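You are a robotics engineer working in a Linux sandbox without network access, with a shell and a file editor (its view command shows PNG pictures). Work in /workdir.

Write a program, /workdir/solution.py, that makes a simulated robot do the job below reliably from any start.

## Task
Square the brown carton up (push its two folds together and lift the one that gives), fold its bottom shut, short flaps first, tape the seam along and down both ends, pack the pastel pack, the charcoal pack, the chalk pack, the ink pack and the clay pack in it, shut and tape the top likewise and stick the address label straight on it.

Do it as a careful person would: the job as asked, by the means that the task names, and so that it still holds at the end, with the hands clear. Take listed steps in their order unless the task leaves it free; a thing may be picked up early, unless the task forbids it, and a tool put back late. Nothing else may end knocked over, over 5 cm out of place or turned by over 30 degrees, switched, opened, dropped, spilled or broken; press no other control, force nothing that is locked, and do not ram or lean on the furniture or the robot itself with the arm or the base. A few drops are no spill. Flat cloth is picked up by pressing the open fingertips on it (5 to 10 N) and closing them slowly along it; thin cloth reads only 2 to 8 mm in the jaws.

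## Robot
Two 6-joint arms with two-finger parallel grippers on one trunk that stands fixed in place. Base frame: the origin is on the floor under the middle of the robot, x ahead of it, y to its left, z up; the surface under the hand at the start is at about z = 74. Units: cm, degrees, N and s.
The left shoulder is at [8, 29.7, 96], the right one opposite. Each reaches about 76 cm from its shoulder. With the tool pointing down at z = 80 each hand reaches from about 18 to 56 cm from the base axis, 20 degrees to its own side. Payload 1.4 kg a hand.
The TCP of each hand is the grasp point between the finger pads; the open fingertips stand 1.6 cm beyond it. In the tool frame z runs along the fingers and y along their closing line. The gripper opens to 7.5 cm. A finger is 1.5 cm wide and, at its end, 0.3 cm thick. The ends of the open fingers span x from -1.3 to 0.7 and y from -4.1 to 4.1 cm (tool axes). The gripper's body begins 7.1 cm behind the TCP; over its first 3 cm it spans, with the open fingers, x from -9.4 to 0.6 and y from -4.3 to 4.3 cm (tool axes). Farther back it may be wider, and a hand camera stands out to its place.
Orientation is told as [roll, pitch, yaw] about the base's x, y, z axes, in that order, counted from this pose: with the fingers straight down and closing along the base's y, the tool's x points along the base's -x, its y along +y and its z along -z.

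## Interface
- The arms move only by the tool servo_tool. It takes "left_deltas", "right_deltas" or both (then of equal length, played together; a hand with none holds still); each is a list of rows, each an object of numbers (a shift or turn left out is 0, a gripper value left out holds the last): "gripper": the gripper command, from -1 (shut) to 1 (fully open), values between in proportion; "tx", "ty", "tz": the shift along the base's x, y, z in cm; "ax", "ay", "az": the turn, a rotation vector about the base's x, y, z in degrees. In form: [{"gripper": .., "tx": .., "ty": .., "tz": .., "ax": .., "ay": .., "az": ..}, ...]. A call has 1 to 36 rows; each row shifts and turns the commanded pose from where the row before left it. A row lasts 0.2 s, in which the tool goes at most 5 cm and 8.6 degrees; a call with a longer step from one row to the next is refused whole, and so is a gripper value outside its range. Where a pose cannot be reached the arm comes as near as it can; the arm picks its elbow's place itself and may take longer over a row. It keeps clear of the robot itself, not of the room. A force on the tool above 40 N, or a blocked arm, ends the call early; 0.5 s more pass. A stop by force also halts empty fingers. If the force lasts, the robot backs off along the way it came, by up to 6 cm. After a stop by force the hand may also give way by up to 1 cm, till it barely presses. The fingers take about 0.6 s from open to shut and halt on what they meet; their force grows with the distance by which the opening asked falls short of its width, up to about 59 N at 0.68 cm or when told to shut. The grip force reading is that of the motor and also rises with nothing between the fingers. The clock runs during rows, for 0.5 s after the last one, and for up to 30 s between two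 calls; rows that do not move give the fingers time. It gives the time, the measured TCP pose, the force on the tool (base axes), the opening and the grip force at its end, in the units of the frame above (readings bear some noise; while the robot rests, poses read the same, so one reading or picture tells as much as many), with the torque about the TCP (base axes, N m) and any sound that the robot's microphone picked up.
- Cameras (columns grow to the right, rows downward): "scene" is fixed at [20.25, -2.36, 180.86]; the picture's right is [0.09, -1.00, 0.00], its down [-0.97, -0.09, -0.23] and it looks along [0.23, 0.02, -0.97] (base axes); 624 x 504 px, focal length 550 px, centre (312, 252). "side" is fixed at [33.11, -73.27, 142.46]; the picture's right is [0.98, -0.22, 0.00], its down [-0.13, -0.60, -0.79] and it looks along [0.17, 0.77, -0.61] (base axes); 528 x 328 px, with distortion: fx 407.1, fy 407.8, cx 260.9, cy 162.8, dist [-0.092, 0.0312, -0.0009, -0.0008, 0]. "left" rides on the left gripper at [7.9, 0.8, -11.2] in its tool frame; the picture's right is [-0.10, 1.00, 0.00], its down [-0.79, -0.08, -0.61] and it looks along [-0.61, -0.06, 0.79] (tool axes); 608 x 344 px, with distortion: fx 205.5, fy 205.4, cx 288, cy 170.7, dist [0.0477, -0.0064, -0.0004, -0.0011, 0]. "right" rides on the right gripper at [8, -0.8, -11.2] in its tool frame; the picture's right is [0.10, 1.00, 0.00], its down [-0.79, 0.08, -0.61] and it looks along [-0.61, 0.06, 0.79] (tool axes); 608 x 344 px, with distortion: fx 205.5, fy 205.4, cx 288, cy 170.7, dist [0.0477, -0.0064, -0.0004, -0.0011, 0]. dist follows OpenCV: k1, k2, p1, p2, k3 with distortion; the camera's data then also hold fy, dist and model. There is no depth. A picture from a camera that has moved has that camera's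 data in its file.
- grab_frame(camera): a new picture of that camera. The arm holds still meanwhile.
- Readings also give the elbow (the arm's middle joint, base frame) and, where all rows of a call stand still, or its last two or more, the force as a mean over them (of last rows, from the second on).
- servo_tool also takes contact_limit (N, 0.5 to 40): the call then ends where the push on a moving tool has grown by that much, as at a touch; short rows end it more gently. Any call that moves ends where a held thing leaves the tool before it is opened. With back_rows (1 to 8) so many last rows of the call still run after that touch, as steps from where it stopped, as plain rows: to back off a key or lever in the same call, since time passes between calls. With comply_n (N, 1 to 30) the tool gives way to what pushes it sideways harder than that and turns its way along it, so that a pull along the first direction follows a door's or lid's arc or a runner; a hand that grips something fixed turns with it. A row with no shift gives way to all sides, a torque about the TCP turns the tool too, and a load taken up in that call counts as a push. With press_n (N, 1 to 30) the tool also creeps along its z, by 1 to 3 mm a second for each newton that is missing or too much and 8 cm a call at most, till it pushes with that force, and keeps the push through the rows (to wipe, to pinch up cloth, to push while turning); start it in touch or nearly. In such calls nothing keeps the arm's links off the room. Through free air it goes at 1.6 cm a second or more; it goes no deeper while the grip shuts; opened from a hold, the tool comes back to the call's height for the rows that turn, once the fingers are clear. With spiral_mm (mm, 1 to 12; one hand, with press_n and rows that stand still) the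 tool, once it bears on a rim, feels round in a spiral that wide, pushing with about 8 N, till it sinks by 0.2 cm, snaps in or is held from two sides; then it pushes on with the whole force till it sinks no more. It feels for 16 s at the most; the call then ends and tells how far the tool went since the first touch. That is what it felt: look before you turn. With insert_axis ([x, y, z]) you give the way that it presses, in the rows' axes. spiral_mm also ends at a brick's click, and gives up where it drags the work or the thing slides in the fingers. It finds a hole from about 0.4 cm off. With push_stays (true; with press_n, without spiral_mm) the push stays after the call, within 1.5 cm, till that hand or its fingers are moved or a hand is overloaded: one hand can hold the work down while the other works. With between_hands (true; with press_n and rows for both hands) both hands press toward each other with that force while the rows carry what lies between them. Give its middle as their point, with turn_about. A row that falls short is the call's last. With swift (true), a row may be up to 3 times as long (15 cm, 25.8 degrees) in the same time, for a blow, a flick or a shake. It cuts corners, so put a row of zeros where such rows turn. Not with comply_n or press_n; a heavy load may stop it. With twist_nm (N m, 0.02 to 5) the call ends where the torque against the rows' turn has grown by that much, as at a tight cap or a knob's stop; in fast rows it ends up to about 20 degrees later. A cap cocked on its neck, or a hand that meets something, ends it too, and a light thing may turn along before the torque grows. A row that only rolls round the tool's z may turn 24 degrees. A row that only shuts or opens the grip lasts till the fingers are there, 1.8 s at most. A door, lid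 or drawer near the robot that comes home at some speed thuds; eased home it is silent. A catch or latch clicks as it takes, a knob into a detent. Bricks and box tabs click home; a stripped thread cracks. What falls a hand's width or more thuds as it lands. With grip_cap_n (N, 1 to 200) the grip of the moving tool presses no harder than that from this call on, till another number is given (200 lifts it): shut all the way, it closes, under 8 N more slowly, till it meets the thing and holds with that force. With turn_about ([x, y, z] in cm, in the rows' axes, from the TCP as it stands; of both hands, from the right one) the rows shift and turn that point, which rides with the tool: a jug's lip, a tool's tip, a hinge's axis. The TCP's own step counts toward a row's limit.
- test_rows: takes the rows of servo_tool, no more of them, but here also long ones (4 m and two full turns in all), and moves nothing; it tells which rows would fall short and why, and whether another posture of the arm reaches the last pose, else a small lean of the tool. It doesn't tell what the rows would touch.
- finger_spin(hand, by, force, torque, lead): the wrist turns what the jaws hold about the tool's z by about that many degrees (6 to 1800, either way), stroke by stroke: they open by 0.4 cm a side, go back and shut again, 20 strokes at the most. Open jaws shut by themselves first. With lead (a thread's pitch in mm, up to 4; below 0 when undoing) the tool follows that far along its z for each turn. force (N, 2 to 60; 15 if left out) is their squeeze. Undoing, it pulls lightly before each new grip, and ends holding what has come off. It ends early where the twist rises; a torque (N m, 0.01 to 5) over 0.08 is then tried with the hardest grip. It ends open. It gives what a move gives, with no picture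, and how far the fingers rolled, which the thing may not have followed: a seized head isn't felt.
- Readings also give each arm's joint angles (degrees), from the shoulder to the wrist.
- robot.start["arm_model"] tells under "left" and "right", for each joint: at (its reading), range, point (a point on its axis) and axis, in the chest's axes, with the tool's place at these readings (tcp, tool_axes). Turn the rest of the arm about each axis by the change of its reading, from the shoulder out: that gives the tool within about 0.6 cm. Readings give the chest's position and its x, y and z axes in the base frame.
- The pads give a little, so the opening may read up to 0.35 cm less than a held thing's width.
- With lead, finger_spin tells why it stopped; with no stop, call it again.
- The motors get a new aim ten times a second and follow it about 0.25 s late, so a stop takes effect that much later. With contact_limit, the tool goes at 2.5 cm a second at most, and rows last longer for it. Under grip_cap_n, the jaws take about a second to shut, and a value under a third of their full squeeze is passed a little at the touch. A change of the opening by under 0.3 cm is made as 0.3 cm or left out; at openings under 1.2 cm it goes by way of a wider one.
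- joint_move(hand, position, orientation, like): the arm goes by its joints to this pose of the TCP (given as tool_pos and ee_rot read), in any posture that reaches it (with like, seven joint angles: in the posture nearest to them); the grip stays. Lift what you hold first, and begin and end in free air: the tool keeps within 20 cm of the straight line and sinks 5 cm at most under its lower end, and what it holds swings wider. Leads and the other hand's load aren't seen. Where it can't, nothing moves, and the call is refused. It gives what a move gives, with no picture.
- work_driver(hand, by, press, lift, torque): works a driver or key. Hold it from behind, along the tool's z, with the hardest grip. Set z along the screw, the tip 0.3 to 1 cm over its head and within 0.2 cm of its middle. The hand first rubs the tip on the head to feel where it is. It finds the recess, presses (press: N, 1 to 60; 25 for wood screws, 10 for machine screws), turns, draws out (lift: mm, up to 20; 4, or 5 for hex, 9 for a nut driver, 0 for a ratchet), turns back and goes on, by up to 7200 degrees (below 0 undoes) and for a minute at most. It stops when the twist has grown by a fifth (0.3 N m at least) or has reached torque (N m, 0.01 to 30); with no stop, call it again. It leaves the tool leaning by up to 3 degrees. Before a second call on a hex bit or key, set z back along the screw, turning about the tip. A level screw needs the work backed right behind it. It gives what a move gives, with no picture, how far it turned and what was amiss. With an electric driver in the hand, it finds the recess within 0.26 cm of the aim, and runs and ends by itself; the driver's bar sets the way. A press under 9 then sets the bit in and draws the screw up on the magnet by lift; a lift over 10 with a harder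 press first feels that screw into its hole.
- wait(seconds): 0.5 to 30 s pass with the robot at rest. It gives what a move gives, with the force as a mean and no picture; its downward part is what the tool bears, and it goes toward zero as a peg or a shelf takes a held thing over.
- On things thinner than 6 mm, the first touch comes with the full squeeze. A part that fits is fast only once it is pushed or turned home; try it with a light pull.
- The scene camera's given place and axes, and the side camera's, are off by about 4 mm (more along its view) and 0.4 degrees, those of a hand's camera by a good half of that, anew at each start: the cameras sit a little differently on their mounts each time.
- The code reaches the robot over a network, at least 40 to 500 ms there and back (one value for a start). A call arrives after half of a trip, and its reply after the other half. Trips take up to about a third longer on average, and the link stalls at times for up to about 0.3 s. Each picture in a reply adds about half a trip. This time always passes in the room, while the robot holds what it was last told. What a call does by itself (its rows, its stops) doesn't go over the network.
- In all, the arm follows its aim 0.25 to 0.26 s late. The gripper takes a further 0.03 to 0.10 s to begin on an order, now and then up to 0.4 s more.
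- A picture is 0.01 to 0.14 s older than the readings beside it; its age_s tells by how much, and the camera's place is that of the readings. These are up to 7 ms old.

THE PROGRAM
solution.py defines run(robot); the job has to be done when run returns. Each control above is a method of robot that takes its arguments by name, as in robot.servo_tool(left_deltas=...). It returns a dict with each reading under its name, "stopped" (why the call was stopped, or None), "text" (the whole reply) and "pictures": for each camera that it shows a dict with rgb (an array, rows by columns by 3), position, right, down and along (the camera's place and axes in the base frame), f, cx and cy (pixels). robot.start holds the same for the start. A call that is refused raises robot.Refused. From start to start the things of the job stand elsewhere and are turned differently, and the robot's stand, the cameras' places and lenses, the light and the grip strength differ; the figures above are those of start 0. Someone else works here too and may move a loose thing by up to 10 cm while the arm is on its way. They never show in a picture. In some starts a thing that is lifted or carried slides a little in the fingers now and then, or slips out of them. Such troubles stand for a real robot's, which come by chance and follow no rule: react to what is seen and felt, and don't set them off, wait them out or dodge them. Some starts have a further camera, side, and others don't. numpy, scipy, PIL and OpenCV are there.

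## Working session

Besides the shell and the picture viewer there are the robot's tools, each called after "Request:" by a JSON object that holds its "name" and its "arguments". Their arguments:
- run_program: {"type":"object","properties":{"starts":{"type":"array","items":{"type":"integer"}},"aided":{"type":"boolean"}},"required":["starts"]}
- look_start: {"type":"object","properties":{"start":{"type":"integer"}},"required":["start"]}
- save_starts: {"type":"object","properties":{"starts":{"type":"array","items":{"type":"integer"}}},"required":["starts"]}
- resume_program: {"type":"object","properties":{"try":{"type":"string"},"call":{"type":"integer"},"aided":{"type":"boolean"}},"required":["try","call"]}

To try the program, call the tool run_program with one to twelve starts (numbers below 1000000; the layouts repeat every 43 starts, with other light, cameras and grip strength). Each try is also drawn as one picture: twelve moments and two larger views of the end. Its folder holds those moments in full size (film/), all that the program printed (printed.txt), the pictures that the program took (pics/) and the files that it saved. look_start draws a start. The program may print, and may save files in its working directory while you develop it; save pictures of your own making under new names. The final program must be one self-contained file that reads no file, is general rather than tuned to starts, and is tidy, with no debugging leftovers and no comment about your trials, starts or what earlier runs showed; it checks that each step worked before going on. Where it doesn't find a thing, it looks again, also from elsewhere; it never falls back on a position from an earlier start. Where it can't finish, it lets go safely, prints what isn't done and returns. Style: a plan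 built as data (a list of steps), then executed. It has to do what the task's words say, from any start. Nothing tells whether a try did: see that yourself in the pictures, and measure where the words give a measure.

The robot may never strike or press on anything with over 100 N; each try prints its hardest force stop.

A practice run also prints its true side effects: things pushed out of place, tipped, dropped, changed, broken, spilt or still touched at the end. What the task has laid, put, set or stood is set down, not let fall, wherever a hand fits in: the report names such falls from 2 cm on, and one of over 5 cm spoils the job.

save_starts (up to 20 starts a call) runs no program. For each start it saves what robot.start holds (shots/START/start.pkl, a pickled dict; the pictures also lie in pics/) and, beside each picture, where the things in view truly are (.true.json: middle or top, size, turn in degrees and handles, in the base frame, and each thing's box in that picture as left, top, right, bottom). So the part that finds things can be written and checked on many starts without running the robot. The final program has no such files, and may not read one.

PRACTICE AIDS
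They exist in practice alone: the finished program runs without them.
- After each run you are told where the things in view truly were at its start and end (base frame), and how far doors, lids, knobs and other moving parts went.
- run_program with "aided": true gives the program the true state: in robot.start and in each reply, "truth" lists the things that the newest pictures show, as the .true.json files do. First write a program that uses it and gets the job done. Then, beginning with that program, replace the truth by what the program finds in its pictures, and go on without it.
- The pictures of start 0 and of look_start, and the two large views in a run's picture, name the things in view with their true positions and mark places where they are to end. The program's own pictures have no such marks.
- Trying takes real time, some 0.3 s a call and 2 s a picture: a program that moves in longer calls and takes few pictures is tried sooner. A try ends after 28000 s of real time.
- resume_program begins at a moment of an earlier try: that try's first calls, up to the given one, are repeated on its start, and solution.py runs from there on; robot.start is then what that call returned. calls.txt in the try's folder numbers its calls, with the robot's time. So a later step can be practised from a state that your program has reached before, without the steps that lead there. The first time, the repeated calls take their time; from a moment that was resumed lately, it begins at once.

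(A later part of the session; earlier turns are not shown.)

Request:
{"name": "run_program", "arguments": {"starts": [7,37,60,3,44,47,49,51,54,56,58,61], "aided": true}}

```text
start 7: the program ran to its end; ended at 653 s after 345 calls; force stops 0; side effects: none; picture: runs/137_start7/film.png
truly, at the start (base frame, cm): brown carton middle [39.1, 5.5, 74.2], turned -94.0 degrees; pastel pack middle [32.9, 24.0, 75.2], turned 72.0 degrees; brown carton inside top [34.7, 5.8, 81.8], turned -94.0 degrees; charcoal pack middle [49.1, 24.5, 75.1], turned -175.0 degrees; chalk pack middle [62.3, 28.7, 75.4], turned -6.0 degrees; ink pack middle [41.4, 35.8, 76.0], turned -29.0 degrees; clay pack middle [61.5, 14.7, 75.2], turned -25.0 degrees; address label middle [63.0, -21.6, 81.5], turned -92.0 degrees; brown carton back bottom flap middle [29.1, -8.8, 75.1], turned to 0.0 degrees (shut 90.0, open 0.0); brown carton left bottom flap middle [30.9, 9.6, 74.8], turned to 0.0 degrees (shut 90.0, open 0.0); brown carton right bottom flap middle [29.2, -12.4, 74.4], turned to -0.0 degrees (shut 90.0, open 0.0); brown carton front bottom flap middle [30.2, 6.1, 74.2], turned to 0.0 degrees (shut 90.0, open 0.0); brown carton back wall middle [38.0, -9.5, 75.1], turned to 178.0 degrees (shut 90.0, open 0.0); brown carton left wall middle [39.4, 9.0, 74.8], turned to 2.0 degrees (shut 90.0, open 0.0); brown carton right wall middle [37.7, -13.0, 74.4], turned to 2.0 degrees (shut 90.0, open 0.0); brown carton left top flap middle [47.8, 8.3, 74.8], turned to 0.0 degrees (shut 90.0, open 0.0)
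truly, at the end (base frame, cm): brown carton middle [45.6, 7.2, 86.6], turned 158.0 degrees; pastel pack middle [32.9, 24.0, 75.2], turned 72.0 degrees; brown carton inside top [42.7, 0.1, 91.1], turned 158.0 degrees; charcoal pack middle [49.1, 24.5, 75.1], turned -175.0 degrees; chalk pack middle [62.3, 28.7, 75.4], turned -6.0 degrees; ink pack middle [41.4, 35.8, 76.0], turned -29.0 degrees; clay pack middle [61.5, 14.7, 75.2], turned -25.0 degrees; address label middle [63.0, -21.6, 81.5], turned -92.0 degrees; brown carton right wall middle [32.1, 4.5, 86.6], turned to 87.4 degrees (shut 90.0, open 0.0); brown carton right bottom flap middle [35.5, 2.9, 91.0], turned to 94.4 degrees (shut 90.0, open 0.0); brown carton back bottom flap middle [40.4, -3.9, 94.0], turned to 53.3 degrees (shut 90.0, open 0.0); brown carton back wall middle [39.2, -6.7, 86.6], turned to 92.6 degrees (shut 90.0, open 0.0); brown carton right top flap middle [32.1, 4.5, 78.2], turned to 0.0 degrees (shut 90.0, open 0.0); brown carton front bottom flap middle [44.5, 4.4, 94.0], turned to 53.3 degrees (shut 90.0, open 0.0); brown carton left bottom flap middle [49.4, -2.4, 90.7], turned to 100.0 degrees (shut 90.0, open 0.0); brown carton back top flap middle [39.3, -6.7, 77.8], turned to 1.1 degrees (shut 90.0, open 0.0)
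truly, parts that move: brown carton back bottom flap turns from 90 (shut) to 0 (open) degrees: 0 at the start, -1.6 to 90.4 on the way, 53.3 at the end; brown carton left bottom flap turns from 90 (shut) to 0 (open) degrees: 0 at the start, 0 to 167.2 on the way, 100 at the end; brown carton right bottom flap turns from 90 (shut) to 0 (open) degrees: -0 at the start, -1.3 to 158.3 on the way, 94.4 at the end; brown carton front bottom flap turns from 90 (shut) to 0 (open) degrees: 0 at the start, -14.2 to 90.6 on the way, 53.3 at the end; brown carton back wall turns from 90 (shut) to 0 (open) degrees: 178 at the start, 45 to 178 on the way, 92.6 at the end; brown carton left wall turns from 90 (shut) to 0 (open) degrees: 2 at the start, 2 to 135 on the way, 87.4 at the end; brown carton right wall turns from 90 (shut) to 0 (open) degrees: 2 at the start, 2 to 104 on the way, 87.4 at the end; brown carton left top flap turns from 90 (shut) to 0 (open) degrees: 0 at the start, 0 to 0.2 on the way, 0.2 at the end

start 37: the program ran to its end; ended at 1254 s after 816 calls; force stops 0; side effects: none; picture: runs/137_start37/film.png
truly, at the start (base frame, cm): brown carton middle [28.1, 4.6, 74.2], turned -103.0 degrees; pastel pack middle [30.1, 26.7, 75.2], turned 35.0 degrees; brown carton inside top [23.7, 5.6, 81.8], turned -103.0 degrees; charcoal pack middle [23.5, 39.4, 75.1], turned -71.0 degrees; chalk pack middle [46.7, -1.7, 75.4], turned 155.0 degrees; ink pack middle [43.7, 35.7, 76.0], turned -133.0 degrees; clay pack middle [44.8, 25.8, 75.2], turned 62.0 degrees; address label middle [58.0, -21.0, 81.5], turned -73.0 degrees; red tape gun middle [32.9, -31.7, 76.9], turned -7.0 degrees; yellow t-shirt middle [38.1, -52.9, 77.2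], its own corners (two of the hem, then the upper outer ends) [[38.9, -64.4, 74.2], [41.4, -50.5, 74.1], [33.4, -51.8, 74.1], [40.9, -56.8, 76.3]], the middle of its top edge [37.0, -60.9, 77.8], 20% lying open; brown carton left wall middle [28.8, 8.0, 74.8], turned to 2.0 degrees (shut 90.0, open 0.0); brown carton left bottom flap middle [20.5, 9.9, 74.8], turned to 0.0 degrees (shut 90.0, open 0.0); brown carton right top flap middle [32.3, -15.3, 74.4], turned to -0.0 degrees (shut 90.0, open 0.0); brown carton left top flap middle [37.1, 6.2, 74.8], turned to 0.0 degrees (shut 90.0, open 0.0); brown carton right wall middle [24.0, -13.5, 74.4], turned to 2.0 degrees (shut 90.0, open 0.0); brown carton back top flap middle [33.5, -12.0, 75.1], turned to 0.0 degrees (shut 90.0, open 0.0)
truly, at the end (base frame, cm): brown carton middle [32.9, -1.5, 79.2], turned 89.0 degrees; pastel pack middle [43.9, 0.2, 75.8], turned 2.0 degrees; brown carton inside top [40.6, -1.6, 74.8], turned 89.0 degrees; charcoal pack middle [37.2, -1.8, 75.8], turned 179.0 degrees; chalk pack middle [40.7, 1.3, 78.5], turned -84.0 degrees; ink pack middle [42.9, -3.4, 80.1], turned 180.0 degrees; clay pack middle [37.0, 0.0, 80.9], turned 92.0 degrees; address label middle [58.0, -21.0, 81.5], turned -73.0 degrees; brown carton front top flap middle [33.0, -1.5, 88.1], turned to 0.2 degrees (shut 90.0, open 0.0); brown carton right top flap middle [40.7, 6.2, 85.8], turned to 60.5 degrees (shut 90.0, open 0.0); yellow t-shirt middle [38.1, -52.9, 77.2], its own corners (two of the hem, then the upper outer ends) [[38.9, -64.4, 74.2], [41.4, -50.5, 74.1], [33.4, -51.8, 74.1], [40.9, -56.8, 76.3]], the middle of its top edge [37.0, -60.9, 77.8], 20% lying open; red tape gun middle [32.4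, -32.2, 76.9], turned -6.0 degrees; brown carton right wall middle [40.8, 9.6, 79.2], turned to 89.9 degrees (shut 90.0, open 0.0); brown carton front bottom flap middle [36.8, -1.6, 74.2], turned to 90.0 degrees (shut 90.0, open 0.0); brown carton left top flap middle [40.6, -9.1, 83.2], turned to 101.1 degrees (shut 90.0, open 0.0); brown carton right bottom flap middle [40.7, 5.7, 74.5], turned to 89.7 degrees (shut 90.0, open 0.0)
truly, parts that move: brown carton left wall turns from 90 (shut) to 0 (open) degrees: 2 at the start, 2 to 135 on the way, 89.9 at the end; brown carton left bottom flap turns from 90 (shut) to 0 (open) degrees: 0 at the start, -0.5 to 167 on the way, 89.7 at the end; brown carton right top flap turns from 90 (shut) to 0 (open) degrees: -0 at the start, -1.9 to 101.8 on the way, 60.5 at the end; brown carton left top flap turns from 90 (shut) to 0 (open) degrees: 0 at the start, -3.9 to 172 on the way, 101.1 at the end; brown carton right wall turns from 90 (shut) to 0 (open) degrees: 2 at the start, 2 to 104.2 on the way, 89.9 at the end; brown carton back top flap turns from 90 (shut) to 0 (open) degrees: 0 at the start, -6.4 to 2.5 on the way, -0.9 at the end; brown carton front bottom flap turns from 90 (shut) to 0 (open) degrees: 0 at the start, -15.6 to 91 on the way, 90 at the end; brown carton back bottom flap turns from 90 (shut) to 0 (open) degrees: 0 at the start, -1.1 to 91 on the way, 90 at the end

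start 60: the program ran to its end; ended at 1698 s after 1109 calls; force stops 0; side effects: none; picture: runs/137_start60/film.png
truly, at the start (base frame, cm): brown carton middle [36.8, 7.4, 74.2], turned -69.0 degrees; pastel pack middle [37.8, 30.2, 75.2], turned -24.0 degrees; brown carton inside top [32.6, 5.8, 81.8], turned -69.0 degrees; charcoal pack middle [27.7, 33.7, 75.1], turned -8.0 degrees; chalk pack middle [61.2, 5.8, 75.4], turned 133.0 degrees; ink pack middle [47.7, 33.7, 76.0], turned 17.0 degrees; clay pack middle [56.2, 34.7, 75.2], turned 132.0 degrees; address label middle [68.7, -22.9, 81.5], turned -108.0 degrees; red tape gun middle [44.1, -32.0, 76.9], turned 10.0 degrees; brown carton left wall middle [35.5, 10.7, 74.8], turned to 2.0 degrees (shut 90.0, open 0.0); yellow t-shirt middle [48.1, -52.8, 77.2], its own corners (two of the hem, then the upper outer ends) [[48.9, -64.4, 74.2], [51.4, -50.5, 74.1], [43.4, -51.8, 74.1], [50.9, -56.8, 76.3]], the middle of its top edge [47.1, -60.8, 77.8], 20% lying open; brown carton left top flap middle [43.4, 13.8, 74.8], turned to 0.0 degrees (shut 90.0, open 0.0); brown carton left bottom flap middle [27.6, 7.6, 74.8], turned to 0.0 degrees (shut 90.0, open 0.0); brown carton front top flap middle [45.1, 10.6, 74.2], turned to 0.0 degrees (shut 90.0, open 0.0); brown carton front bottom flap middle [28.5, 4.2, 74.2], turned to 0.0 degrees (shut 90.0, open 0.0); brown carton right bottom flap middle [35.6, -12.9, 74.4], turned to -0.0 degrees (shut 90.0, open 0.0)
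truly, at the end (base frame, cm): brown carton middle [32.4, 1.1, 79.2], turned 81.0 degrees; pastel pack middle [42.8, 0.0, 75.9], turned 171.0 degrees; brown carton inside top [40.0, -0.1, 74.8], turned 81.0 degrees; charcoal pack middle [36.6, 0.7, 75.8], turned -6.0 degrees; chalk pack middle [37.8, 1.1, 78.4], turned 80.0 degrees; ink pack middle [44.8, -0.8, 79.8], turned 171.0 degrees; clay pack middle [37.0, 0.8, 81.0], turned 81.0 degrees; address label middle [38.3, 0.7, 84.5], turned -9.0 degrees; brown carton front top flap middle [36.2, 0.5, 84.3], turned to 90.5 degrees (shut 90.0, open 0.0); brown carton right top flap middle [41.3, 7.5, 83.6], turned to 94.5 degrees (shut 90.0, open 0.0); brown carton right wall middle [41.7, 11.3, 79.2], turned to 87.6 degrees (shut 90.0, open 0.0); brown carton left top flap middle [38.8, -7.1, 83.2], turned to 100.2 degrees (shut 90.0, open 0.0); brown carton front bottom flap middle [36.2, 0.5, 74.2], turned to 90.0 degrees (shut 90.0, open 0.0); brown carton back top flap middle [43.9, -0.1, 84.3], turned to 90.3 degrees (shut 90.0, open 0.0); brown carton right bottom flap middle [41.3, 7.5, 74.5], turned to 89.7 degrees (shut 90.0, open 0.0); brown carton left wall middle [38.4, -10.8, 79.2], turned to 87.6 degrees (shut 90.0, open 0.0)
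truly, parts that move: brown carton left wall turns from 90 (shut) to 0 (open) degrees: 2 at the start, 2 to 135 on the way, 87.6 at the end; brown carton left top flap turns from 90 (shut) to 0 (open) degrees: 0 at the start, -1.3 to 168.4 on the way, 100.2 at the end; brown carton left bottom flap turns from 90 (shut) to 0 (open) degrees: 0 at the start, 0 to 166.8 on the way, 89.7 at the end; brown carton front top flap turns from 90 (shut) to 0 (open) degrees: 0 at the start, -3.3 to 90.7 on the way, 90.5 at the end; brown carton front bottom flap turns from 90 (shut) to 0 (open) degrees: 0 at the start, -14 to 90.6 on the way, 90 at the end; brown carton right bottom flap turns from 90 (shut) to 0 (open) degrees: -0 at the start, -1.6 to 155.3 on the way, 89.7 at the end; brown carton back bottom flap turns from 90 (shut) to 0 (open) degrees: 0 at the start, -0.9 to 90.4 on the way, 90 at the end; brown carton right wall turns from 90 (shut) to 0 (open) degrees: 2 at the start, 2 to 96.3 on the way, 87.6 at the end

start 3: the program ran to its end; ended at 2060 s after 1115 calls; force stops 0; side effects: none; picture: runs/137_start3/film.png
truly, at the start (base frame, cm): brown carton middle [30.1, 4.7, 74.2], turned -68.0 degrees; pastel pack middle [26.0, 25.1, 75.2], turned -119.0 degrees; brown carton inside top [26.0, 3.1, 81.8], turned -68.0 degrees; charcoal pack middle [29.6, 36.9, 75.1], turned -156.0 degrees; chalk pack middle [45.2, 37.4, 75.4], turned -96.0 degrees; ink pack middle [60.6, 21.0, 76.0], turned 173.0 degrees; clay pack middle [48.9, 24.6, 75.2], turned -21.0 degrees; address label middle [60.8, -21.1, 81.5], turned -123.0 degrees; brown carton front bottom flap middle [21.9, 1.4, 74.2], turned to 0.0 degrees (shut 90.0,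 open 0.0); brown carton back bottom flap middle [27.5, -12.5, 75.1], turned to 0.0 degrees (shut 90.0, open 0.0); brown carton left bottom flap middle [20.9, 4.8, 74.8], turned to 0.0 degrees (shut 90.0, open 0.0); brown carton back wall middle [35.7, -9.2, 75.1], turned to 178.0 degrees (shut 90.0, open 0.0); brown carton left wall middle [28.8, 8.0, 74.8], turned to 2.0 degrees (shut 90.0, open 0.0); brown carton right bottom flap middle [29.2, -15.6, 74.4], turned to -0.0 degrees (shut 90.0, open 0.0); brown carton right wall middle [37.1, -12.4, 74.4], turned to 2.0 degrees (shut 90.0, open 0.0); brown carton front top flap middle [38.4, 8.1, 74.2], turned to 0.0 degrees (shut 90.0, open 0.0)
truly, at the end (base frame, cm): brown carton middle [32.2, 2.0, 79.2], turned 79.0 degrees; pastel pack middle [42.9, 0.1, 75.9], turned 170.0 degrees; brown carton inside top [39.8, 0.6, 74.8], turned 79.0 degrees; charcoal pack middle [36.3, 0.9, 75.8], turned 167.0 degrees; chalk pack middle [43.0, -0.5, 78.5], turned -102.0 degrees; ink pack middle [36.4, 2.0, 79.0], turned 129.0 degrees; clay pack middle [35.9, 1.2, 82.3], turned -101.0 degrees; address label middle [37.2, 0.8, 84.5], turned -14.0 degrees; brown carton front top flap middle [36.0, 1.3, 84.3], turned to 90.8 degrees (shut 90.0, open 0.0); brown carton right top flap middle [41.2, 7.9, 83.2], turned to 101.1 degrees (shut 90.0, open 0.0); brown carton left top flap middle [38.3, -6.7, 83.5], turned to 96.9 degrees (shut 90.0, open 0.0); brown carton front bottom flap middle [36.0, 1.3, 74.2], turned to 90.0 degrees (shut 90.0, open 0.0); brown carton right wall middle [41.9, 11.5, 79.2], turned to 89.9 degrees (shut 90.0, open 0.0); brown carton back top flap middle [43.6, -0.2, 84.3], turned to 90.7 degrees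 (shut 90.0, open 0.0); red tape gun middle [35.2, -29.8, 76.9], turned 4.0 degrees; brown carton right bottom flap middle [41.2, 7.8, 74.5], turned to 89.7 degrees (shut 90.0, open 0.0)
truly, parts that move: brown carton front bottom flap turns from 90 (shut) to 0 (open) degrees: 0 at the start, -15.4 to 90.9 on the way, 90 at the end; brown carton back bottom flap turns from 90 (shut) to 0 (open) degrees: 0 at the start, -0.4 to 90.8 on the way, 90 at the end; brown carton left bottom flap turns from 90 (shut) to 0 (open) degrees: 0 at the start, 0 to 161.7 on the way, 89.7 at the end; brown carton back wall turns from 90 (shut) to 0 (open) degrees: 178 at the start, 45 to 178 on the way, 90.1 at the end; brown carton left wall turns from 90 (shut) to 0 (open) degrees: 2 at the start, 2 to 135 on the way, 89.9 at the end; brown carton right bottom flap turns from 90 (shut) to 0 (open) degrees: -0 at the start, -1.8 to 162.2 on the way, 89.7 at the end; brown carton right wall turns from 90 (shut) to 0 (open) degrees: 2 at the start, 2 to 104.9 on the way, 89.9 at the end; brown carton front top flap turns from 90 (shut) to 0 (open) degrees: 0 at the start, -3.2 to 91 on the way, 90.8 at the end

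start 44: the program ran to its end; ended at 1362 s after 962 calls; force stops 0; side effects: none; picture: runs/137_start44/film.png
truly, at the start (base frame, cm): brown carton middle [36.3, 5.3, 74.2], turned -88.0 degrees; pastel pack middle [41.8, 23.8, 75.2], turned -161.0 degrees; brown carton inside top [31.8, 5.2, 81.8], turned -88.0 degrees; charcoal pack middle [30.2, 28.5, 75.1], turned -49.0 degrees; chalk pack middle [58.7, 2.9, 75.4], turned -140.0 degrees; ink pack middle [55.4, 37.0, 76.0], turned 120.0 degrees; clay pack middle [51.9, 22.9, 75.2], turned -14.0 degrees; address label middle [65.6, -23.7, 81.5], turned -78.0 degrees; red tape gun middle [41.7, -28.5, 76.9], turned -8.0 degrees; yellow t-shirt middle [48.1, -52.8, 77.2], its own corners (two of the hem, then the upper outer ends) [[48.9, -64.4, 74.2], [51.4, -50.5, 74.1], [43.4, -51.8, 74.1], [50.9, -56.8, 76.3]], the middle of its top edge [47.1, -60.8, 77.8], 20% lying open; brown carton left wall middle [36.2, 8.8, 74.8], turned to 2.0 degrees (shut 90.0, open 0.0); brown carton left top flap middle [44.7, 9.1, 74.8], turned to 0.0 degrees (shut 90.0, open 0.0); brown carton left bottom flap middle [27.7, 8.6, 74.8], turned to 0.0 degrees (shut 90.0, open 0.0); brown carton front top flap middle [45.2, 5.6, 74.2], turned to 0.0 degrees (shut 90.0, open 0.0); brown carton right bottom flap middle [28.3, -13.4, 74.4], turned to -0.0 degrees (shut 90.0, open 0.0); brown carton front bottom flap middle [27.4, 5.0, 74.2], turned to 0.0 degrees (shut 90.0, open 0.0)
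truly, at the end (base frame, cm): brown carton middle [32.9, 0.7, 79.2], turned 77.0 degrees; address label middle [37.8, -1.0, 84.5], turned -13.0 degrees; brown carton front top flap middle [36.6, -0.2, 84.3], turned to 90.6 degrees (shut 90.0, open 0.0); brown carton right top flap middle [42.2, 6.3, 83.4], turned to 97.9 degrees (shut 90.0, open 0.0); brown carton left top flap middle [38.7, -8.1, 83.3], turned to 99.7 degrees (shut 90.0, open 0.0); brown carton front bottom flap middle [36.6, -0.2, 74.2], turned to 90.0 degrees (shut 90.0, open 0.0); brown carton right wall middle [43.0, 10.0, 79.2], turned to 88.1 degrees (shut 90.0, open 0.0); brown carton back top flap middle [44.3, -1.5, 84.3], turned to 90.5 degrees (shut 90.0, open 0.0); brown carton right bottom flap middle [42.2, 6.3, 74.5], turned to 89.7 degrees (shut 90.0, open 0.0); brown carton left wall middle [37.9, -11.8, 79.2], turned to 88.1 degrees (shut 90.0, open 0.0); brown carton back bottom flap middle [44.3, -1.5, 74.2], turned to 90.0 degrees (shut 90.0, open 0.0); red tape gun middle [40.2, -29.2, 76.9], turned -6.0 degrees; brown carton back wall middle [48.0, -2.4, 79.2], turned to 91.9 degrees (shut 90.0, open 0.0); yellow t-shirt middle [48.1, -52.8, 77.2], its own corners (two of the hem, then the upper outer ends) [[48.9, -64.4, 74.2], [51.4, -50.5, 74.1], [43.4, -51.8, 74.1], [50.9, -56.8, 76.3]], the middle of its top edge [47.1, -60.8, 77.8], 20% lying open
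truly, parts that move: brown carton left wall turns from 90 (shut) to 0 (open) degrees: 2 at the start, 2 to 135 on the way, 88.1 at the end; brown carton left top flap turns from 90 (shut) to 0 (open) degrees: 0 at the start, -3 to 169 on the way, 99.7 at the end; brown carton left bottom flap turns from 90 (shut) to 0 (open) degrees: 0 at the start, 0 to 165.8 on the way, 89.7 at the end; brown carton front top flap turns from 90 (shut) to 0 (open) degrees: 0 at the start, -1.3 to 90.7 on the way, 90.6 at the end; brown carton right bottom flap turns from 90 (shut) to 0 (open) degrees: -0 at the start, -1.6 to 167.5 on the way, 89.7 at the end; brown carton front bottom flap turns from 90 (shut) to 0 (open) degrees: 0 at the start, -14.2 to 90.6 on the way, 90 at the end; brown carton back bottom flap turns from 90 (shut) to 0 (open) degrees: 0 at the start, -1.2 to 90.7 on the way, 90 at the end; brown carton right wall turns from 90 (shut) to 0 (open) degrees: 2 at the start, 2 to 106.7 on the way, 88.1 at the end

start 47: the program ran to its end; ended at 1502 s after 988 calls; force stops 0; side effects: none; picture: runs/137_start47/film.png
truly, at the start (base frame, cm): brown carton middle [40.5, 5.5, 74.2], turned -90.0 degrees; pastel pack middle [35.9, 23.8, 75.2], turned -16.0 degrees; brown carton inside top [36.0, 5.5, 81.8], turned -90.0 degrees; charcoal pack middle [31.1, 35.8, 75.1], turned -125.0 degrees; chalk pack middle [58.0, 35.6, 75.4], turned -139.0 degrees; ink pack middle [47.5, 28.8, 76.0], turned 31.0 degrees; clay pack middle [60.2, 21.6, 75.2], turned 34.0 degrees; address label middle [64.5, -21.0, 81.5], turned -90.0 degrees; red tape gun middle [42.4, -29.6, 76.9], turned 2.0 degrees; yellow t-shirt middle [48.1, -52.8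, 77.2], its own corners (two of the hem, then the upper outer ends) [[48.9, -64.4, 74.2], [51.4, -50.5, 74.1], [43.4, -51.8, 74.1], [50.9, -56.8, 76.3]], the middle of its top edge [47.1, -60.8, 77.8], 20% lying open; brown carton left bottom flap middle [32.0, 9.0, 74.8], turned to 0.0 degrees (shut 90.0, open 0.0); brown carton left wall middle [40.5, 9.0, 74.8], turned to 2.0 degrees (shut 90.0, open 0.0); brown carton right bottom flap middle [32.0, -13.0, 74.4], turned to -0.0 degrees (shut 90.0, open 0.0); brown carton front bottom flap middle [31.6, 5.5, 74.2], turned to 0.0 degrees (shut 90.0, open 0.0); brown carton right wall middle [40.5, -13.0, 74.4], turned to 2.0 degrees (shut 90.0, open 0.0); brown carton left top flap middle [49.0, 9.0, 74.8], turned to 0.0 degrees (shut 90.0, open 0.0)
truly, at the end (base frame, cm): brown carton middle [33.1, 1.6, 79.2], turned 79.0 degrees; address label middle [38.2, 1.1, 84.5], turned -15.0 degrees; brown carton front top flap middle [36.8, 0.8, 84.3], turned to 90.2 degrees (shut 90.0, open 0.0); brown carton right top flap middle [41.9, 7.1, 83.9], turned to 89.9 degrees (shut 90.0, open 0.0); brown carton right wall middle [42.8, 10.9, 79.2], turned to 91.4 degrees (shut 90.0, open 0.0); brown carton front bottom flap middle [36.8, 0.8, 74.2], turned to 90.0 degrees (shut 90.0, open 0.0); brown carton left top flap middle [39.2, -7.5, 82.9], turned to 105.9 degrees (shut 90.0, open 0.0); brown carton back top flap middle [44.3, -1.0, 84.3], turned to 90.2 degrees (shut 90.0, open 0.0); brown carton right bottom flap middle [41.9, 7.1, 74.5], turned to 89.7 degrees (shut 90.0, open 0.0); brown carton left wall middle [38.4, -11.1, 79.2], turned to 91.4 degrees (shut 90.0, open 0.0); brown carton back bottom flap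 middle [44.3, -1.0, 74.2], turned to 90.0 degrees (shut 90.0, open 0.0); red tape gun middle [41.7, -29.5, 76.9], turned 3.0 degrees; yellow t-shirt middle [48.1, -52.8, 77.2], its own corners (two of the hem, then the upper outer ends) [[48.9, -64.4, 74.2], [51.4, -50.5, 74.1], [43.4, -51.8, 74.1], [50.9, -56.8, 76.3]], the middle of its top edge [47.1, -60.8, 77.8], 20% lying open; brown carton back wall middle [48.1, -1.8, 79.2], turned to 88.6 degrees (shut 90.0, open 0.0)
truly, parts that move: brown carton left bottom flap turns from 90 (shut) to 0 (open) degrees: 0 at the start, 0 to 167.8 on the way, 89.7 at the end; brown carton left wall turns from 90 (shut) to 0 (open) degrees: 2 at the start, 2 to 135 on the way, 91.4 at the end; brown carton right bottom flap turns from 90 (shut) to 0 (open) degrees: -0 at the start, -1.7 to 158 on the way, 89.7 at the end; brown carton front bottom flap turns from 90 (shut) to 0 (open) degrees: 0 at the start, -14.6 to 90.5 on the way, 90 at the end; brown carton right wall turns from 90 (shut) to 0 (open) degrees: 2 at the start, 2 to 101.8 on the way, 91.4 at the end; brown carton left top flap turns from 90 (shut) to 0 (open) degrees: 0 at the start, -1.4 to 172 on the way, 105.9 at the end; brown carton back bottom flap turns from 90 (shut) to 0 (open) degrees: 0 at the start, -1.2 to 90.7 on the way, 90 at the end; brown carton back wall turns from 90 (shut) to 0 (open) degrees: 178 at the start, 45 to 178 on the way, 88.6 at the end

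start 49: the program ran to its end; ended at 1345 s after 793 calls; force stops 0; side effects: none; picture: runs/137_start49/film.png
truly, at the start (base frame, cm): brown carton middle [41.6, 5.3, 74.2], turned -80.0 degrees; pastel pack middle [29.8, 34.6, 75.2], turned -113.0 degrees; brown carton inside top [37.2, 4.5, 81.8], turned -80.0 degrees; charcoal pack middle [45.8, 36.0, 75.1], turned -137.0 degrees; chalk pack middle [44.2, 25.3, 75.4], turned -110.0 degrees; ink pack middle [55.3, 30.8, 76.0], turned 15.0 degrees; clay pack middle [58.5, 20.0, 75.2], turned 50.0 degrees; address label middle [63.5, -19.7, 81.5], turned -94.0 degrees; brown carton back bottom flap middle [35.6, -11.1, 75.1], turned to 0.0 degrees (shut 90.0, open 0.0); brown carton front bottom flap middle [32.8, 3.7, 74.2], turned to 0.0 degrees (shut 90.0, open 0.0); brown carton left bottom flap middle [32.6, 7.2, 74.8], turned to 0.0 degrees (shut 90.0, open 0.0); brown carton back wall middle [44.3, -9.5, 75.1], turned to 178.0 degrees (shut 90.0, open 0.0); brown carton left wall middle [40.9, 8.7, 74.8], turned to 2.0 degrees (shut 90.0, open 0.0); brown carton back top flap middle [53.0, -7.8, 75.1], turned to 0.0 degrees (shut 90.0, open 0.0); brown carton left top flap middle [49.3, 10.3, 74.8], turned to 0.0 degrees (shut 90.0, open 0.0); brown carton front top flap middle [50.3, 6.9, 74.2], turned to 0.0 degrees (shut 90.0, open 0.0)
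truly, at the end (base frame, cm): brown carton middle [35.2, 0.1, 79.2], turned 89.0 degrees; pastel pack middle [45.9, 0.5, 75.9], turned 179.0 degrees; charcoal pack middle [39.5, -0.7, 75.8], turned -179.0 degrees; chalk pack middle [40.5, 2.9, 78.4], turned -89.0 degrees; ink pack middle [42.4, -1.7, 80.2], turned 180.0 degrees; clay pack middle [40.2, 2.8, 81.0], turned 92.0 degrees; address label middle [63.5, -19.7, 81.5], turned -94.0 degrees; brown carton front top flap middle [35.2, 0.1, 88.1], turned to -0.8 degrees (shut 90.0, open 0.0); brown carton right top flap middle [43.1, 7.8, 85.8], turned to 60.3 degrees (shut 90.0, open 0.0); brown carton right wall middle [43.2, 11.2, 79.2], turned to 89.5 degrees (shut 90.0, open 0.0); brown carton front bottom flap middle [39.0, 0.0, 74.2], turned to 90.0 degrees (shut 90.0, open 0.0); brown carton left top flap middle [42.7, -7.4, 83.5], turned to 95.7 degrees (shut 90.0, open 0.0); brown carton right bottom flap middle [43.1, 7.3, 74.5], turned to 89.7 degrees (shut 90.0, open 0.0); red tape gun middle [39.8, -32.0, 76.9], turned 5.0 degrees; brown carton back top flap middle [50.6, -0.2, 88.1], turned to -0.2 degrees (shut 90.0, open 0.0); brown carton left wall middle [42.6, -11.2, 79.2], turned to 89.5 degrees (shut 90.0, open 0.0)
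truly, parts that move: brown carton back bottom flap turns from 90 (shut) to 0 (open) degrees: 0 at the start, -2.3 to 90.9 on the way, 90 at the end; brown carton front bottom flap turns from 90 (shut) to 0 (open) degrees: 0 at the start, -13.3 to 90.8 on the way, 90 at the end; brown carton left bottom flap turns from 90 (shut) to 0 (open) degrees: 0 at the start, 0 to 162.8 on the way, 89.7 at the end; brown carton back wall turns from 90 (shut) to 0 (open) degrees: 178 at the start, 45 to 178 on the way, 90.5 at the end; brown carton left wall turns from 90 (shut) to 0 (open) degrees: 2 at the start, 2 to 135 on the way, 89.5 at the end; brown carton back top flap turns from 90 (shut) to 0 (open) degrees: 0 at the start, -1.6 to 5.6 on the way, -0.2 at the end; brown carton left top flap turns from 90 (shut) to 0 (open) degrees: 0 at the start, -4.5 to 154.4 on the way, 95.7 at the end; brown carton front top flap turns from 90 (shut) to 0 (open) degrees: 0 at the start, -2.1 to 1.6 on the way, -0.8 at the end

start 51: the program ran to its end; ended at 1545 s after 1045 calls; force stops 0; side effects: clay pack was let fall 3 cm into its place; picture: runs/137_start51/film.png
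truly, at the start (base frame, cm): brown carton middle [33.0, 4.7, 74.2], turned -102.0 degrees; pastel pack middle [28.2, 24.6, 75.2], turned 88.0 degrees; brown carton inside top [28.6, 5.7, 81.8], turned -102.0 degrees; charcoal pack middle [24.1, 35.2, 75.1], turned 13.0 degrees; chalk pack middle [41.5, 24.2, 75.4], turned 131.0 degrees; ink pack middle [42.1, 35.1, 76.0], turned 126.0 degrees; clay pack middle [54.6, 28.8, 75.2], turned 15.0 degrees; address label middle [64.5, -21.6, 81.5], turned -66.0 degrees; brown carton front bottom flap middle [24.3, 6.6, 74.2], turned to 0.0 degrees (shut 90.0, open 0.0); brown carton left bottom flap middle [25.4, 9.9, 74.8], turned to 0.0 degrees (shut 90.0, open 0.0); brown carton left wall middle [33.7, 8.2, 74.8], turned to 2.0 degrees (shut 90.0, open 0.0); brown carton back bottom flap middle [21.2, -8.1, 75.1], turned to 0.0 degrees (shut 90.0, open 0.0); brown carton back wall middle [29.9, -9.9, 75.1], turned to 178.0 degrees (shut 90.0, open 0.0); brown carton front top flap middle [41.7, 2.9, 74.2], turned to 0.0 degrees (shut 90.0, open 0.0); brown carton left top flap middle [42.0, 6.4, 74.8], turned to 0.0 degrees (shut 90.0, open 0.0); brown carton back top flap middle [38.6, -11.8, 75.1], turned to 0.0 degrees (shut 90.0, open 0.0)
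truly, at the end (base frame, cm): brown carton middle [33.1, 1.9, 79.2], turned 79.0 degrees; ink pack middle [42.6, 0.1, 81.9], turned -10.0 degrees; address label middle [64.5, -21.6, 81.5], turned -66.0 degrees; red tape gun middle [27.3, -42.9, 76.9], turned 54.0 degrees; brown carton front top flap middle [36.8, 1.2, 84.3], turned to 90.3 degrees (shut 90.0, open 0.0); brown carton right top flap middle [42.2, 8.0, 83.6], turned to 94.5 degrees (shut 90.0, open 0.0); brown carton left top flap middle [39.1, -6.5, 83.4], turned to 98.0 degrees (shut 90.0, open 0.0); brown carton front bottom flap middle [36.8, 1.2, 74.2], turned to 90.0 degrees (shut 90.0, open 0.0); brown carton right wall middle [42.8, 11.8, 79.2], turned to 87.4 degrees (shut 90.0, open 0.0); brown carton back top flap middle [44.5, 0.4, 84.3], turned to 90.4 degrees (shut 90.0, open 0.0); yellow t-shirt middle [43.1, -52.9, 77.2], its own corners (two of the hem, then the upper outer ends) [[43.9, -64.4, 74.2], [46.4, -50.5, 74.1], [38.4, -51.8, 74.1], [45.9, -56.8, 76.3]], the middle of its top edge [42.0, -60.9, 77.8], 20% lying open; brown carton right bottom flap middle [42.2, 8.0, 74.5], turned to 89.7 degrees (shut 90.0, open 0.0); brown carton left wall middle [38.6, -10.2, 79.2], turned to 87.4 degrees (shut 90.0, open 0.0); brown carton back bottom flap middle [44.5, 0.4, 74.2], turned to 90.0 degrees (shut 90.0, open 0.0); brown carton back wall middle [48.3, -0.4, 79.2], turned to 92.6 degrees (shut 90.0, open 0.0)
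truly, parts that move: brown carton front bottom flap turns from 90 (shut) to 0 (open) degrees: 0 at the start, -14.3 to 90.5 on the way, 90 at the end; brown carton left bottom flap turns from 90 (shut) to 0 (open) degrees: 0 at the start, 0 to 164.9 on the way, 89.7 at the end; brown carton left wall turns from 90 (shut) to 0 (open) degrees: 2 at the start, 2 to 135 on the way, 87.4 at the end; brown carton back bottom flap turns from 90 (shut) to 0 (open) degrees: 0 at the start, -1.6 to 90.4 on the way, 90 at the end; brown carton back wall turns from 90 (shut) to 0 (open) degrees: 178 at the start, 45 to 178 on the way, 92.6 at the end; brown carton front top flap turns from 90 (shut) to 0 (open) degrees: 0 at the start, -1.3 to 90.6 on the way, 90.3 at the end; brown carton left top flap turns from 90 (shut) to 0 (open) degrees: 0 at the start, -1.4 to 165.9 on the way, 98 at the end; brown carton back top flap turns from 90 (shut) to 0 (open) degrees: 0 at the start, -6.6 to 90.4 on the way, 90.4 at the end

start 54: the program ran to its end; ended at 1598 s after 1062 calls; force stops 0; side effects: none; picture: runs/137_start54/film.png
truly, at the start (base frame, cm): brown carton middle [38.4, 6.7, 74.2], turned -86.0 degrees; pastel pack middle [31.5, 27.9, 75.2], turned -15.0 degrees; brown carton inside top [33.9, 6.3, 81.8], turned -86.0 degrees; charcoal pack middle [62.5, 36.3, 75.1], turned -53.0 degrees; chalk pack middle [42.5, 31.6, 75.4], turned -114.0 degrees; ink pack middle [37.9, 42.0, 76.0], turned 98.0 degrees; clay pack middle [58.3, 21.2, 75.2], turned -64.0 degrees; address label middle [73.9, -13.1, 81.5], turned -82.0 degrees; brown carton back bottom flap middle [30.7, -9.0, 75.1], turned to 0.0 degrees (shut 90.0, open 0.0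); brown carton front bottom flap middle [29.5, 6.0, 74.2], turned to 0.0 degrees (shut 90.0, open 0.0); brown carton right bottom flap middle [31.3, -12.5, 74.4], turned to -0.0 degrees (shut 90.0, open 0.0); brown carton left bottom flap middle [29.6, 9.5, 74.8], turned to 0.0 degrees (shut 90.0, open 0.0); brown carton back wall middle [39.5, -8.3, 75.1], turned to 178.0 degrees (shut 90.0, open 0.0); brown carton right wall middle [39.8, -11.8, 74.4], turned to 2.0 degrees (shut 90.0, open 0.0); brown carton left wall middle [38.1, 10.2, 74.8], turned to 2.0 degrees (shut 90.0, open 0.0); brown carton left top flap middle [46.6, 10.8, 74.8], turned to 0.0 degrees (shut 90.0, open 0.0)
truly, at the end (base frame, cm): brown carton middle [32.5, 0.3, 79.2], turned 78.0 degrees; pastel pack middle [43.2, -1.3, 75.9], turned 170.0 degrees; brown carton inside top [40.0, -1.3, 74.8], turned 78.0 degrees; charcoal pack middle [36.8, 0.3, 75.8], turned 167.0 degrees; chalk pack middle [38.9, -0.8, 78.4], turned -102.0 degrees; ink pack middle [41.7, -1.5, 81.9], turned -13.0 degrees; clay pack middle [36.2, -0.1, 80.9], turned -102.0 degrees; address label middle [37.1, -1.1, 84.5], turned -11.0 degrees; brown carton front top flap middle [36.2, -0.5, 84.3], turned to 90.3 degrees (shut 90.0, open 0.0); brown carton right top flap middle [41.7, 6.2, 83.3], turned to 99.2 degrees (shut 90.0, open 0.0); brown carton left top flap middle [38.4, -8.2, 83.4], turned to 97.9 degrees (shut 90.0, open 0.0); brown carton front bottom flap middle [36.2, -0.5, 74.2], turned to 90.0 degrees (shut 90.0, open 0.0); brown carton right wall middle [42.4, 9.9, 79.2], turned to 87.4 degrees (shut 90.0, open 0.0); brown carton back top flap middle [43.9, -1.5, 84.3], turned to 90.4 degrees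 (shut 90.0, open 0.0); brown carton right bottom flap middle [41.7, 6.2, 74.5], turned to 89.7 degrees (shut 90.0, open 0.0); brown carton left wall middle [37.7, -12.0, 79.2], turned to 87.4 degrees (shut 90.0, open 0.0)
truly, parts that move: brown carton back bottom flap turns from 90 (shut) to 0 (open) degrees: 0 at the start, -2.4 to 90.4 on the way, 90 at the end; brown carton front bottom flap turns from 90 (shut) to 0 (open) degrees: 0 at the start, -15.1 to 90.5 on the way, 90 at the end; brown carton right bottom flap turns from 90 (shut) to 0 (open) degrees: -0 at the start, -2 to 155.8 on the way, 89.7 at the end; brown carton left bottom flap turns from 90 (shut) to 0 (open) degrees: 0 at the start, 0 to 167.6 on the way, 89.7 at the end; brown carton back wall turns from 90 (shut) to 0 (open) degrees: 178 at the start, 45 to 178 on the way, 92.6 at the end; brown carton right wall turns from 90 (shut) to 0 (open) degrees: 2 at the start, 2 to 105.6 on the way, 87.4 at the end; brown carton left wall turns from 90 (shut) to 0 (open) degrees: 2 at the start, 2 to 135 on the way, 87.4 at the end; brown carton left top flap turns from 90 (shut) to 0 (open) degrees: 0 at the start, -1.2 to 165.6 on the way, 97.9 at the end

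start 56: the program ran to its end; ended at 1392 s after 1033 calls; force stops 0; side effects: none; picture: runs/137_start56/film.png
truly, at the start (base frame, cm): brown carton middle [40.5, 5.5, 74.2], turned -90.0 degrees; pastel pack middle [34.0, 27.6, 75.2], turned -73.0 degrees; brown carton inside top [36.0, 5.5, 81.8], turned -90.0 degrees; charcoal pack middle [39.7, 39.9, 75.1], turned -93.0 degrees; chalk pack middle [44.9, 21.3, 75.4], turned 89.0 degrees; ink pack middle [49.2, 31.2, 76.0], turned 94.0 degrees; clay pack middle [61.4, 36.4, 75.2], turned -88.0 degrees; address label middle [64.5, -21.0, 81.5], turned -90.0 degrees; brown carton back bottom flap middle [31.6, -9.5, 75.1], turned to 0.0 degrees (shut 90.0, open 0.0); brown carton right bottom flap middle [32.0, -13.0, 74.4], turned to -0.0 degrees (shut 90.0, open 0.0); brown carton front bottom flap middle [31.6, 5.5, 74.2], turned to 0.0 degrees (shut 90.0, open 0.0); brown carton left bottom flap middle [32.0, 9.0, 74.8], turned to 0.0 degrees (shut 90.0, open 0.0); brown carton back wall middle [40.5, -9.5, 75.1], turned to 178.0 degrees (shut 90.0, open 0.0); brown carton right wall middle [40.5, -13.0, 74.4], turned to 2.0 degrees (shut 90.0, open 0.0); brown carton left wall middle [40.5, 9.0, 74.8], turned to 2.0 degrees (shut 90.0, open 0.0); brown carton back top flap middle [49.4, -9.5, 75.1], turned to 0.0 degrees (shut 90.0, open 0.0)
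truly, at the end (base frame, cm): brown carton middle [32.6, 0.2, 79.2], turned 79.0 degrees; pastel pack middle [43.1, -1.6, 75.9], turned 169.0 degrees; charcoal pack middle [37.2, -1.5, 75.8], turned 167.0 degrees; clay pack middle [36.3, -0.2, 80.9], turned -101.0 degrees; address label middle [37.6, -0.4, 84.5], turned -11.0 degrees; brown carton front top flap middle [36.4, -0.5, 84.3], turned to 90.2 degrees (shut 90.0, open 0.0); brown carton right top flap middle [41.8, 6.3, 83.8], turned to 91.1 degrees (shut 90.0, open 0.0); brown carton left top flap middle [38.7, -8.1, 83.8], turned to 91.5 degrees (shut 90.0, open 0.0); brown carton right wall middle [42.3, 10.1, 79.2], turned to 87.4 degrees (shut 90.0, open 0.0); brown carton back top flap middle [44.1, -1.3, 84.3], turned to 90.1 degrees (shut 90.0, open 0.0); brown carton right bottom flap middle [41.8, 6.3, 74.5], turned to 89.7 degrees (shut 90.0, open 0.0); brown carton left wall middle [38.1, -11.9, 79.2], turned to 87.4 degrees (shut 90.0, open 0.0); brown carton back bottom flap middle [44.1, -1.3, 74.2], turned to 90.0 degrees (shut 90.0, open 0.0); yellow t-shirt middle [48.1, -52.8, 77.2], its own corners (two of the hem, then the upper outer ends) [[48.9, -64.4, 74.2], [51.4, -50.5, 74.1], [43.4, -51.8, 74.1], [50.9, -56.8, 76.3]], the middle of its top edge [47.1, -60.8, 77.8], 20% lying open; brown carton back wall middle [47.8, -2.0, 79.2], turned to 92.6 degrees (shut 90.0, open 0.0); red tape gun middle [41.9, -30.1, 76.9], turned 4.0 degrees
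truly, parts that move: brown carton back bottom flap turns from 90 (shut) to 0 (open) degrees: 0 at the start, 0 to 90.4 on the way, 90 at the end; brown carton right bottom flap turns from 90 (shut) to 0 (open) degrees: -0 at the start, -1.6 to 160.6 on the way, 89.7 at the end; brown carton front bottom flap turns from 90 (shut) to 0 (open) degrees: 0 at the start, -13.3 to 90.5 on the way, 90 at the end; brown carton left bottom flap turns from 90 (shut) to 0 (open) degrees: 0 at the start, 0 to 167.9 on the way, 89.7 at the end; brown carton back wall turns from 90 (shut) to 0 (open) degrees: 178 at the start, 45 to 178 on the way, 92.6 at the end; brown carton right wall turns from 90 (shut) to 0 (open) degrees: 2 at the start, 2 to 101.1 on the way, 87.4 at the end; brown carton left wall turns from 90 (shut) to 0 (open) degrees: 2 at the start, 2 to 135 on the way, 87.4 at the end; brown carton back top flap turns from 90 (shut) to 0 (open) degrees: 0 at the start, -6 to 90.3 on the way, 90.1 at the end

start 58: the program ran to its end; ended at 1538 s after 948 calls; force stops 0; side effects: none; picture: runs/137_start58/film.png
truly, at the start (base frame, cm): brown carton middle [40.5, 5.5, 74.2], turned -90.0 degrees; pastel pack middle [34.6, 22.9, 75.2], turned -135.0 degrees; brown carton inside top [36.0, 5.5, 81.8], turned -90.0 degrees; charcoal pack middle [39.3, 37.5, 75.1], turned -175.0 degrees; chalk pack middle [60.6, 36.2, 75.4], turned -165.0 degrees; ink pack middle [61.6, 24.1, 76.0], turned -161.0 degrees; clay pack middle [63.5, 12.9, 75.2], turned 117.0 degrees; address label middle [64.5, -21.0, 81.5], turned -90.0 degrees; brown carton back bottom flap middle [31.6, -9.5, 75.1], turned to 0.0 degrees (shut 90.0, open 0.0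); brown carton front bottom flap middle [31.6, 5.5, 74.2], turned to 0.0 degrees (shut 90.0, open 0.0); brown carton back wall middle [40.5, -9.5, 75.1], turned to 178.0 degrees (shut 90.0, open 0.0); brown carton left bottom flap middle [32.0, 9.0, 74.8], turned to 0.0 degrees (shut 90.0, open 0.0); brown carton left wall middle [40.5, 9.0, 74.8], turned to 2.0 degrees (shut 90.0, open 0.0); brown carton back top flap middle [49.4, -9.5, 75.1], turned to 0.0 degrees (shut 90.0, open 0.0); brown carton front top flap middle [49.4, 5.5, 74.2], turned to 0.0 degrees (shut 90.0, open 0.0); brown carton left top flap middle [49.0, 9.0, 74.8], turned to 0.0 degrees (shut 90.0, open 0.0)
truly, at the end (base frame, cm): brown carton middle [32.8, 0.0, 79.2], turned 79.0 degrees; pastel pack middle [44.4, -2.0, 75.9], turned 169.0 degrees; brown carton inside top [40.3, -1.5, 74.8], turned 79.0 degrees; charcoal pack middle [36.2, -1.5, 75.8], turned -12.0 degrees; chalk pack middle [37.2, -0.7, 78.3], turned 78.0 degrees; ink pack middle [44.2, -1.9, 79.1], turned -12.0 degrees; clay pack middle [36.5, -0.9, 80.9], turned 79.0 degrees; address label middle [37.7, -0.6, 84.5], turned -11.0 degrees; brown carton front top flap middle [36.6, -0.8, 84.2], turned to 90.8 degrees (shut 90.0, open 0.0); brown carton right top flap middle [41.8, 5.8, 83.2], turned to 100.8 degrees (shut 90.0, open 0.0); brown carton left top flap middle [38.9, -8.8, 83.4], turned to 97.8 degrees (shut 90.0, open 0.0); brown carton front bottom flap middle [36.6, -0.8, 74.2], turned to 90.0 degrees (shut 90.0, open 0.0); brown carton right wall middle [42.5, 9.4, 79.2], turned to 89.9 degrees (shut 90.0, open 0.0); brown carton back top flap middle [44.1, -2.3, 84.3], turned to 90.8 degrees (shut 90.0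, open 0.0); brown carton right bottom flap middle [41.8, 5.7, 74.5], turned to 89.7 degrees (shut 90.0, open 0.0); brown carton left wall middle [38.2, -12.5, 79.2], turned to 89.9 degrees (shut 90.0, open 0.0)
truly, parts that move: brown carton back bottom flap turns from 90 (shut) to 0 (open) degrees: 0 at the start, -2.5 to 90.8 on the way, 90 at the end; brown carton front bottom flap turns from 90 (shut) to 0 (open) degrees: 0 at the start, -14.2 to 90.9 on the way, 90 at the end; brown carton back wall turns from 90 (shut) to 0 (open) degrees: 178 at the start, 45 to 178 on the way, 90.1 at the end; brown carton left bottom flap turns from 90 (shut) to 0 (open) degrees: 0 at the start, 0 to 160.2 on the way, 89.7 at the end; brown carton left wall turns from 90 (shut) to 0 (open) degrees: 2 at the start, 2 to 135 on the way, 89.9 at the end; brown carton back top flap turns from 90 (shut) to 0 (open) degrees: 0 at the start, -1.6 to 91 on the way, 90.8 at the end; brown carton front top flap turns from 90 (shut) to 0 (open) degrees: 0 at the start, -2 to 91 on the way, 90.8 at the end; brown carton left top flap turns from 90 (shut) to 0 (open) degrees: 0 at the start, -1.3 to 158 on the way, 97.8 at the end

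start 61: the program ran to its end; ended at 1660 s after 1180 calls; force stops 0; side effects: none; picture: runs/137_start61/film.png
truly, at the start (base frame, cm): pastel pack middle [24.0, 32.5, 75.2], turned -173.0 degrees; brown carton inside top [33.5, 19.6, 81.8], turned -112.0 degrees; charcoal pack middle [31.0, 45.6, 75.1], turned 33.0 degrees; chalk pack middle [41.5, 44.5, 75.4], turned -165.0 degrees; ink pack middle [50.5, 41.4, 76.0], turned -164.0 degrees; clay pack middle [54.1, 33.2, 75.2], turned -88.0 degrees; address label middle [68.2, -9.7, 81.5], turned -69.0 degrees; brown carton back wall middle [32.0, 4.0, 75.1], turned to 178.0 degrees (shut 90.0, open 0.0); brown carton back bottom flap middle [23.8, 7.3, 75.1], turned to 0.0 degrees (shut 90.0, open 0.0); brown carton left bottom flap middle [31.1, 24.3, 74.8], turned to 0.0 degrees (shut 90.0, open 0.0); brown carton back top flap middle [40.3, 0.7, 75.1], turned to 0.0 degrees (shut 90.0, open 0.0); brown carton front bottom flap middle [29.4, 21.2, 74.2], turned to 0.0 degrees (shut 90.0, open 0.0); brown carton left wall middle [38.9, 21.1, 74.8], turned to 2.0 degrees (shut 90.0, open 0.0); red tape gun middle [36.8, -18.6, 76.9], turned 16.0 degrees; brown carton front top flap middle [45.9, 14.6, 74.2], turned to 0.0 degrees (shut 90.0, open 0.0); brown carton left top flap middle [46.8, 18.0, 74.8], turned to 0.0 degrees (shut 90.0, open 0.0)
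truly, at the end (base frame, cm): brown carton middle [32.3, 1.9, 79.2], turned 80.0 degrees; pastel pack middle [43.0, 0.5, 75.9], turned 170.0 degrees; brown carton inside top [39.9, 0.6, 74.8], turned 80.0 degrees; charcoal pack middle [36.5, 1.5, 75.8], turned -9.0 degrees; chalk pack middle [43.5, 1.5, 78.5], turned 80.0 degrees; ink pack middle [42.0, 0.5, 81.9], turned 171.0 degrees; clay pack middle [36.2, 1.4, 81.4], turned -100.0 degrees; address label middle [37.6, 1.2, 84.5], turned -11.0 degrees; brown carton front top flap middle [36.1, 1.2, 84.3], turned to 90.6 degrees (shut 90.0, open 0.0); brown carton right top flap middle [41.3, 7.9, 83.7], turned to 94.0 degrees (shut 90.0, open 0.0); brown carton left top flap middle [38.5, -6.6, 83.3], turned to 99.4 degrees (shut 90.0, open 0.0); brown carton front bottom flap middle [36.1, 1.2, 74.2], turned to 90.0 degrees (shut 90.0, open 0.0); brown carton right wall middle [42.0, 11.7, 79.2], turned to 88.8 degrees (shut 90.0, open 0.0); brown carton back top flap middle [43.8, 0.1, 84.3], turned to 90.5 degrees (shut 90.0, open 0.0); brown carton right bottom flap middle [41.3, 7.9, 74.5], turned to 89.7 degrees (shut 90.0, open 0.0); yellow t-shirt middle [43.1, -42.9, 77.2], its own corners (two of the hem, then the upper outer ends) [[43.9, -54.4, 74.2], [46.4, -40.5, 74.1], [38.4, -41.8, 74.1], [45.9, -46.8, 76.3]], the middle of its top edge [42.0, -50.9, 77.8], 20% lying open
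truly, parts that move: brown carton back wall turns from 90 (shut) to 0 (open) degrees: 178 at the start, 45 to 178 on the way, 91.2 at the end; brown carton back bottom flap turns from 90 (shut) to 0 (open) degrees: 0 at the start, -2.5 to 90.8 on the way, 90 at the end; brown carton left bottom flap turns from 90 (shut) to 0 (open) degrees: 0 at the start, 0 to 164.4 on the way, 89.7 at the end; brown carton back top flap turns from 90 (shut) to 0 (open) degrees: 0 at the start, -1.5 to 90.6 on the way, 90.5 at the end; brown carton front bottom flap turns from 90 (shut) to 0 (open) degrees: 0 at the start, -14.3 to 90.7 on the way, 90 at the end; brown carton left wall turns from 90 (shut) to 0 (open) degrees: 2 at the start, 2 to 135 on the way, 88.8 at the end; brown carton front top flap turns from 90 (shut) to 0 (open) degrees: 0 at the start, -3.8 to 90.8 on the way, 90.6 at the end; brown carton left top flap turns from 90 (shut) to 0 (open) degrees: 0 at the start, -1.4 to 168.8 on the way, 99.4 at the end
```

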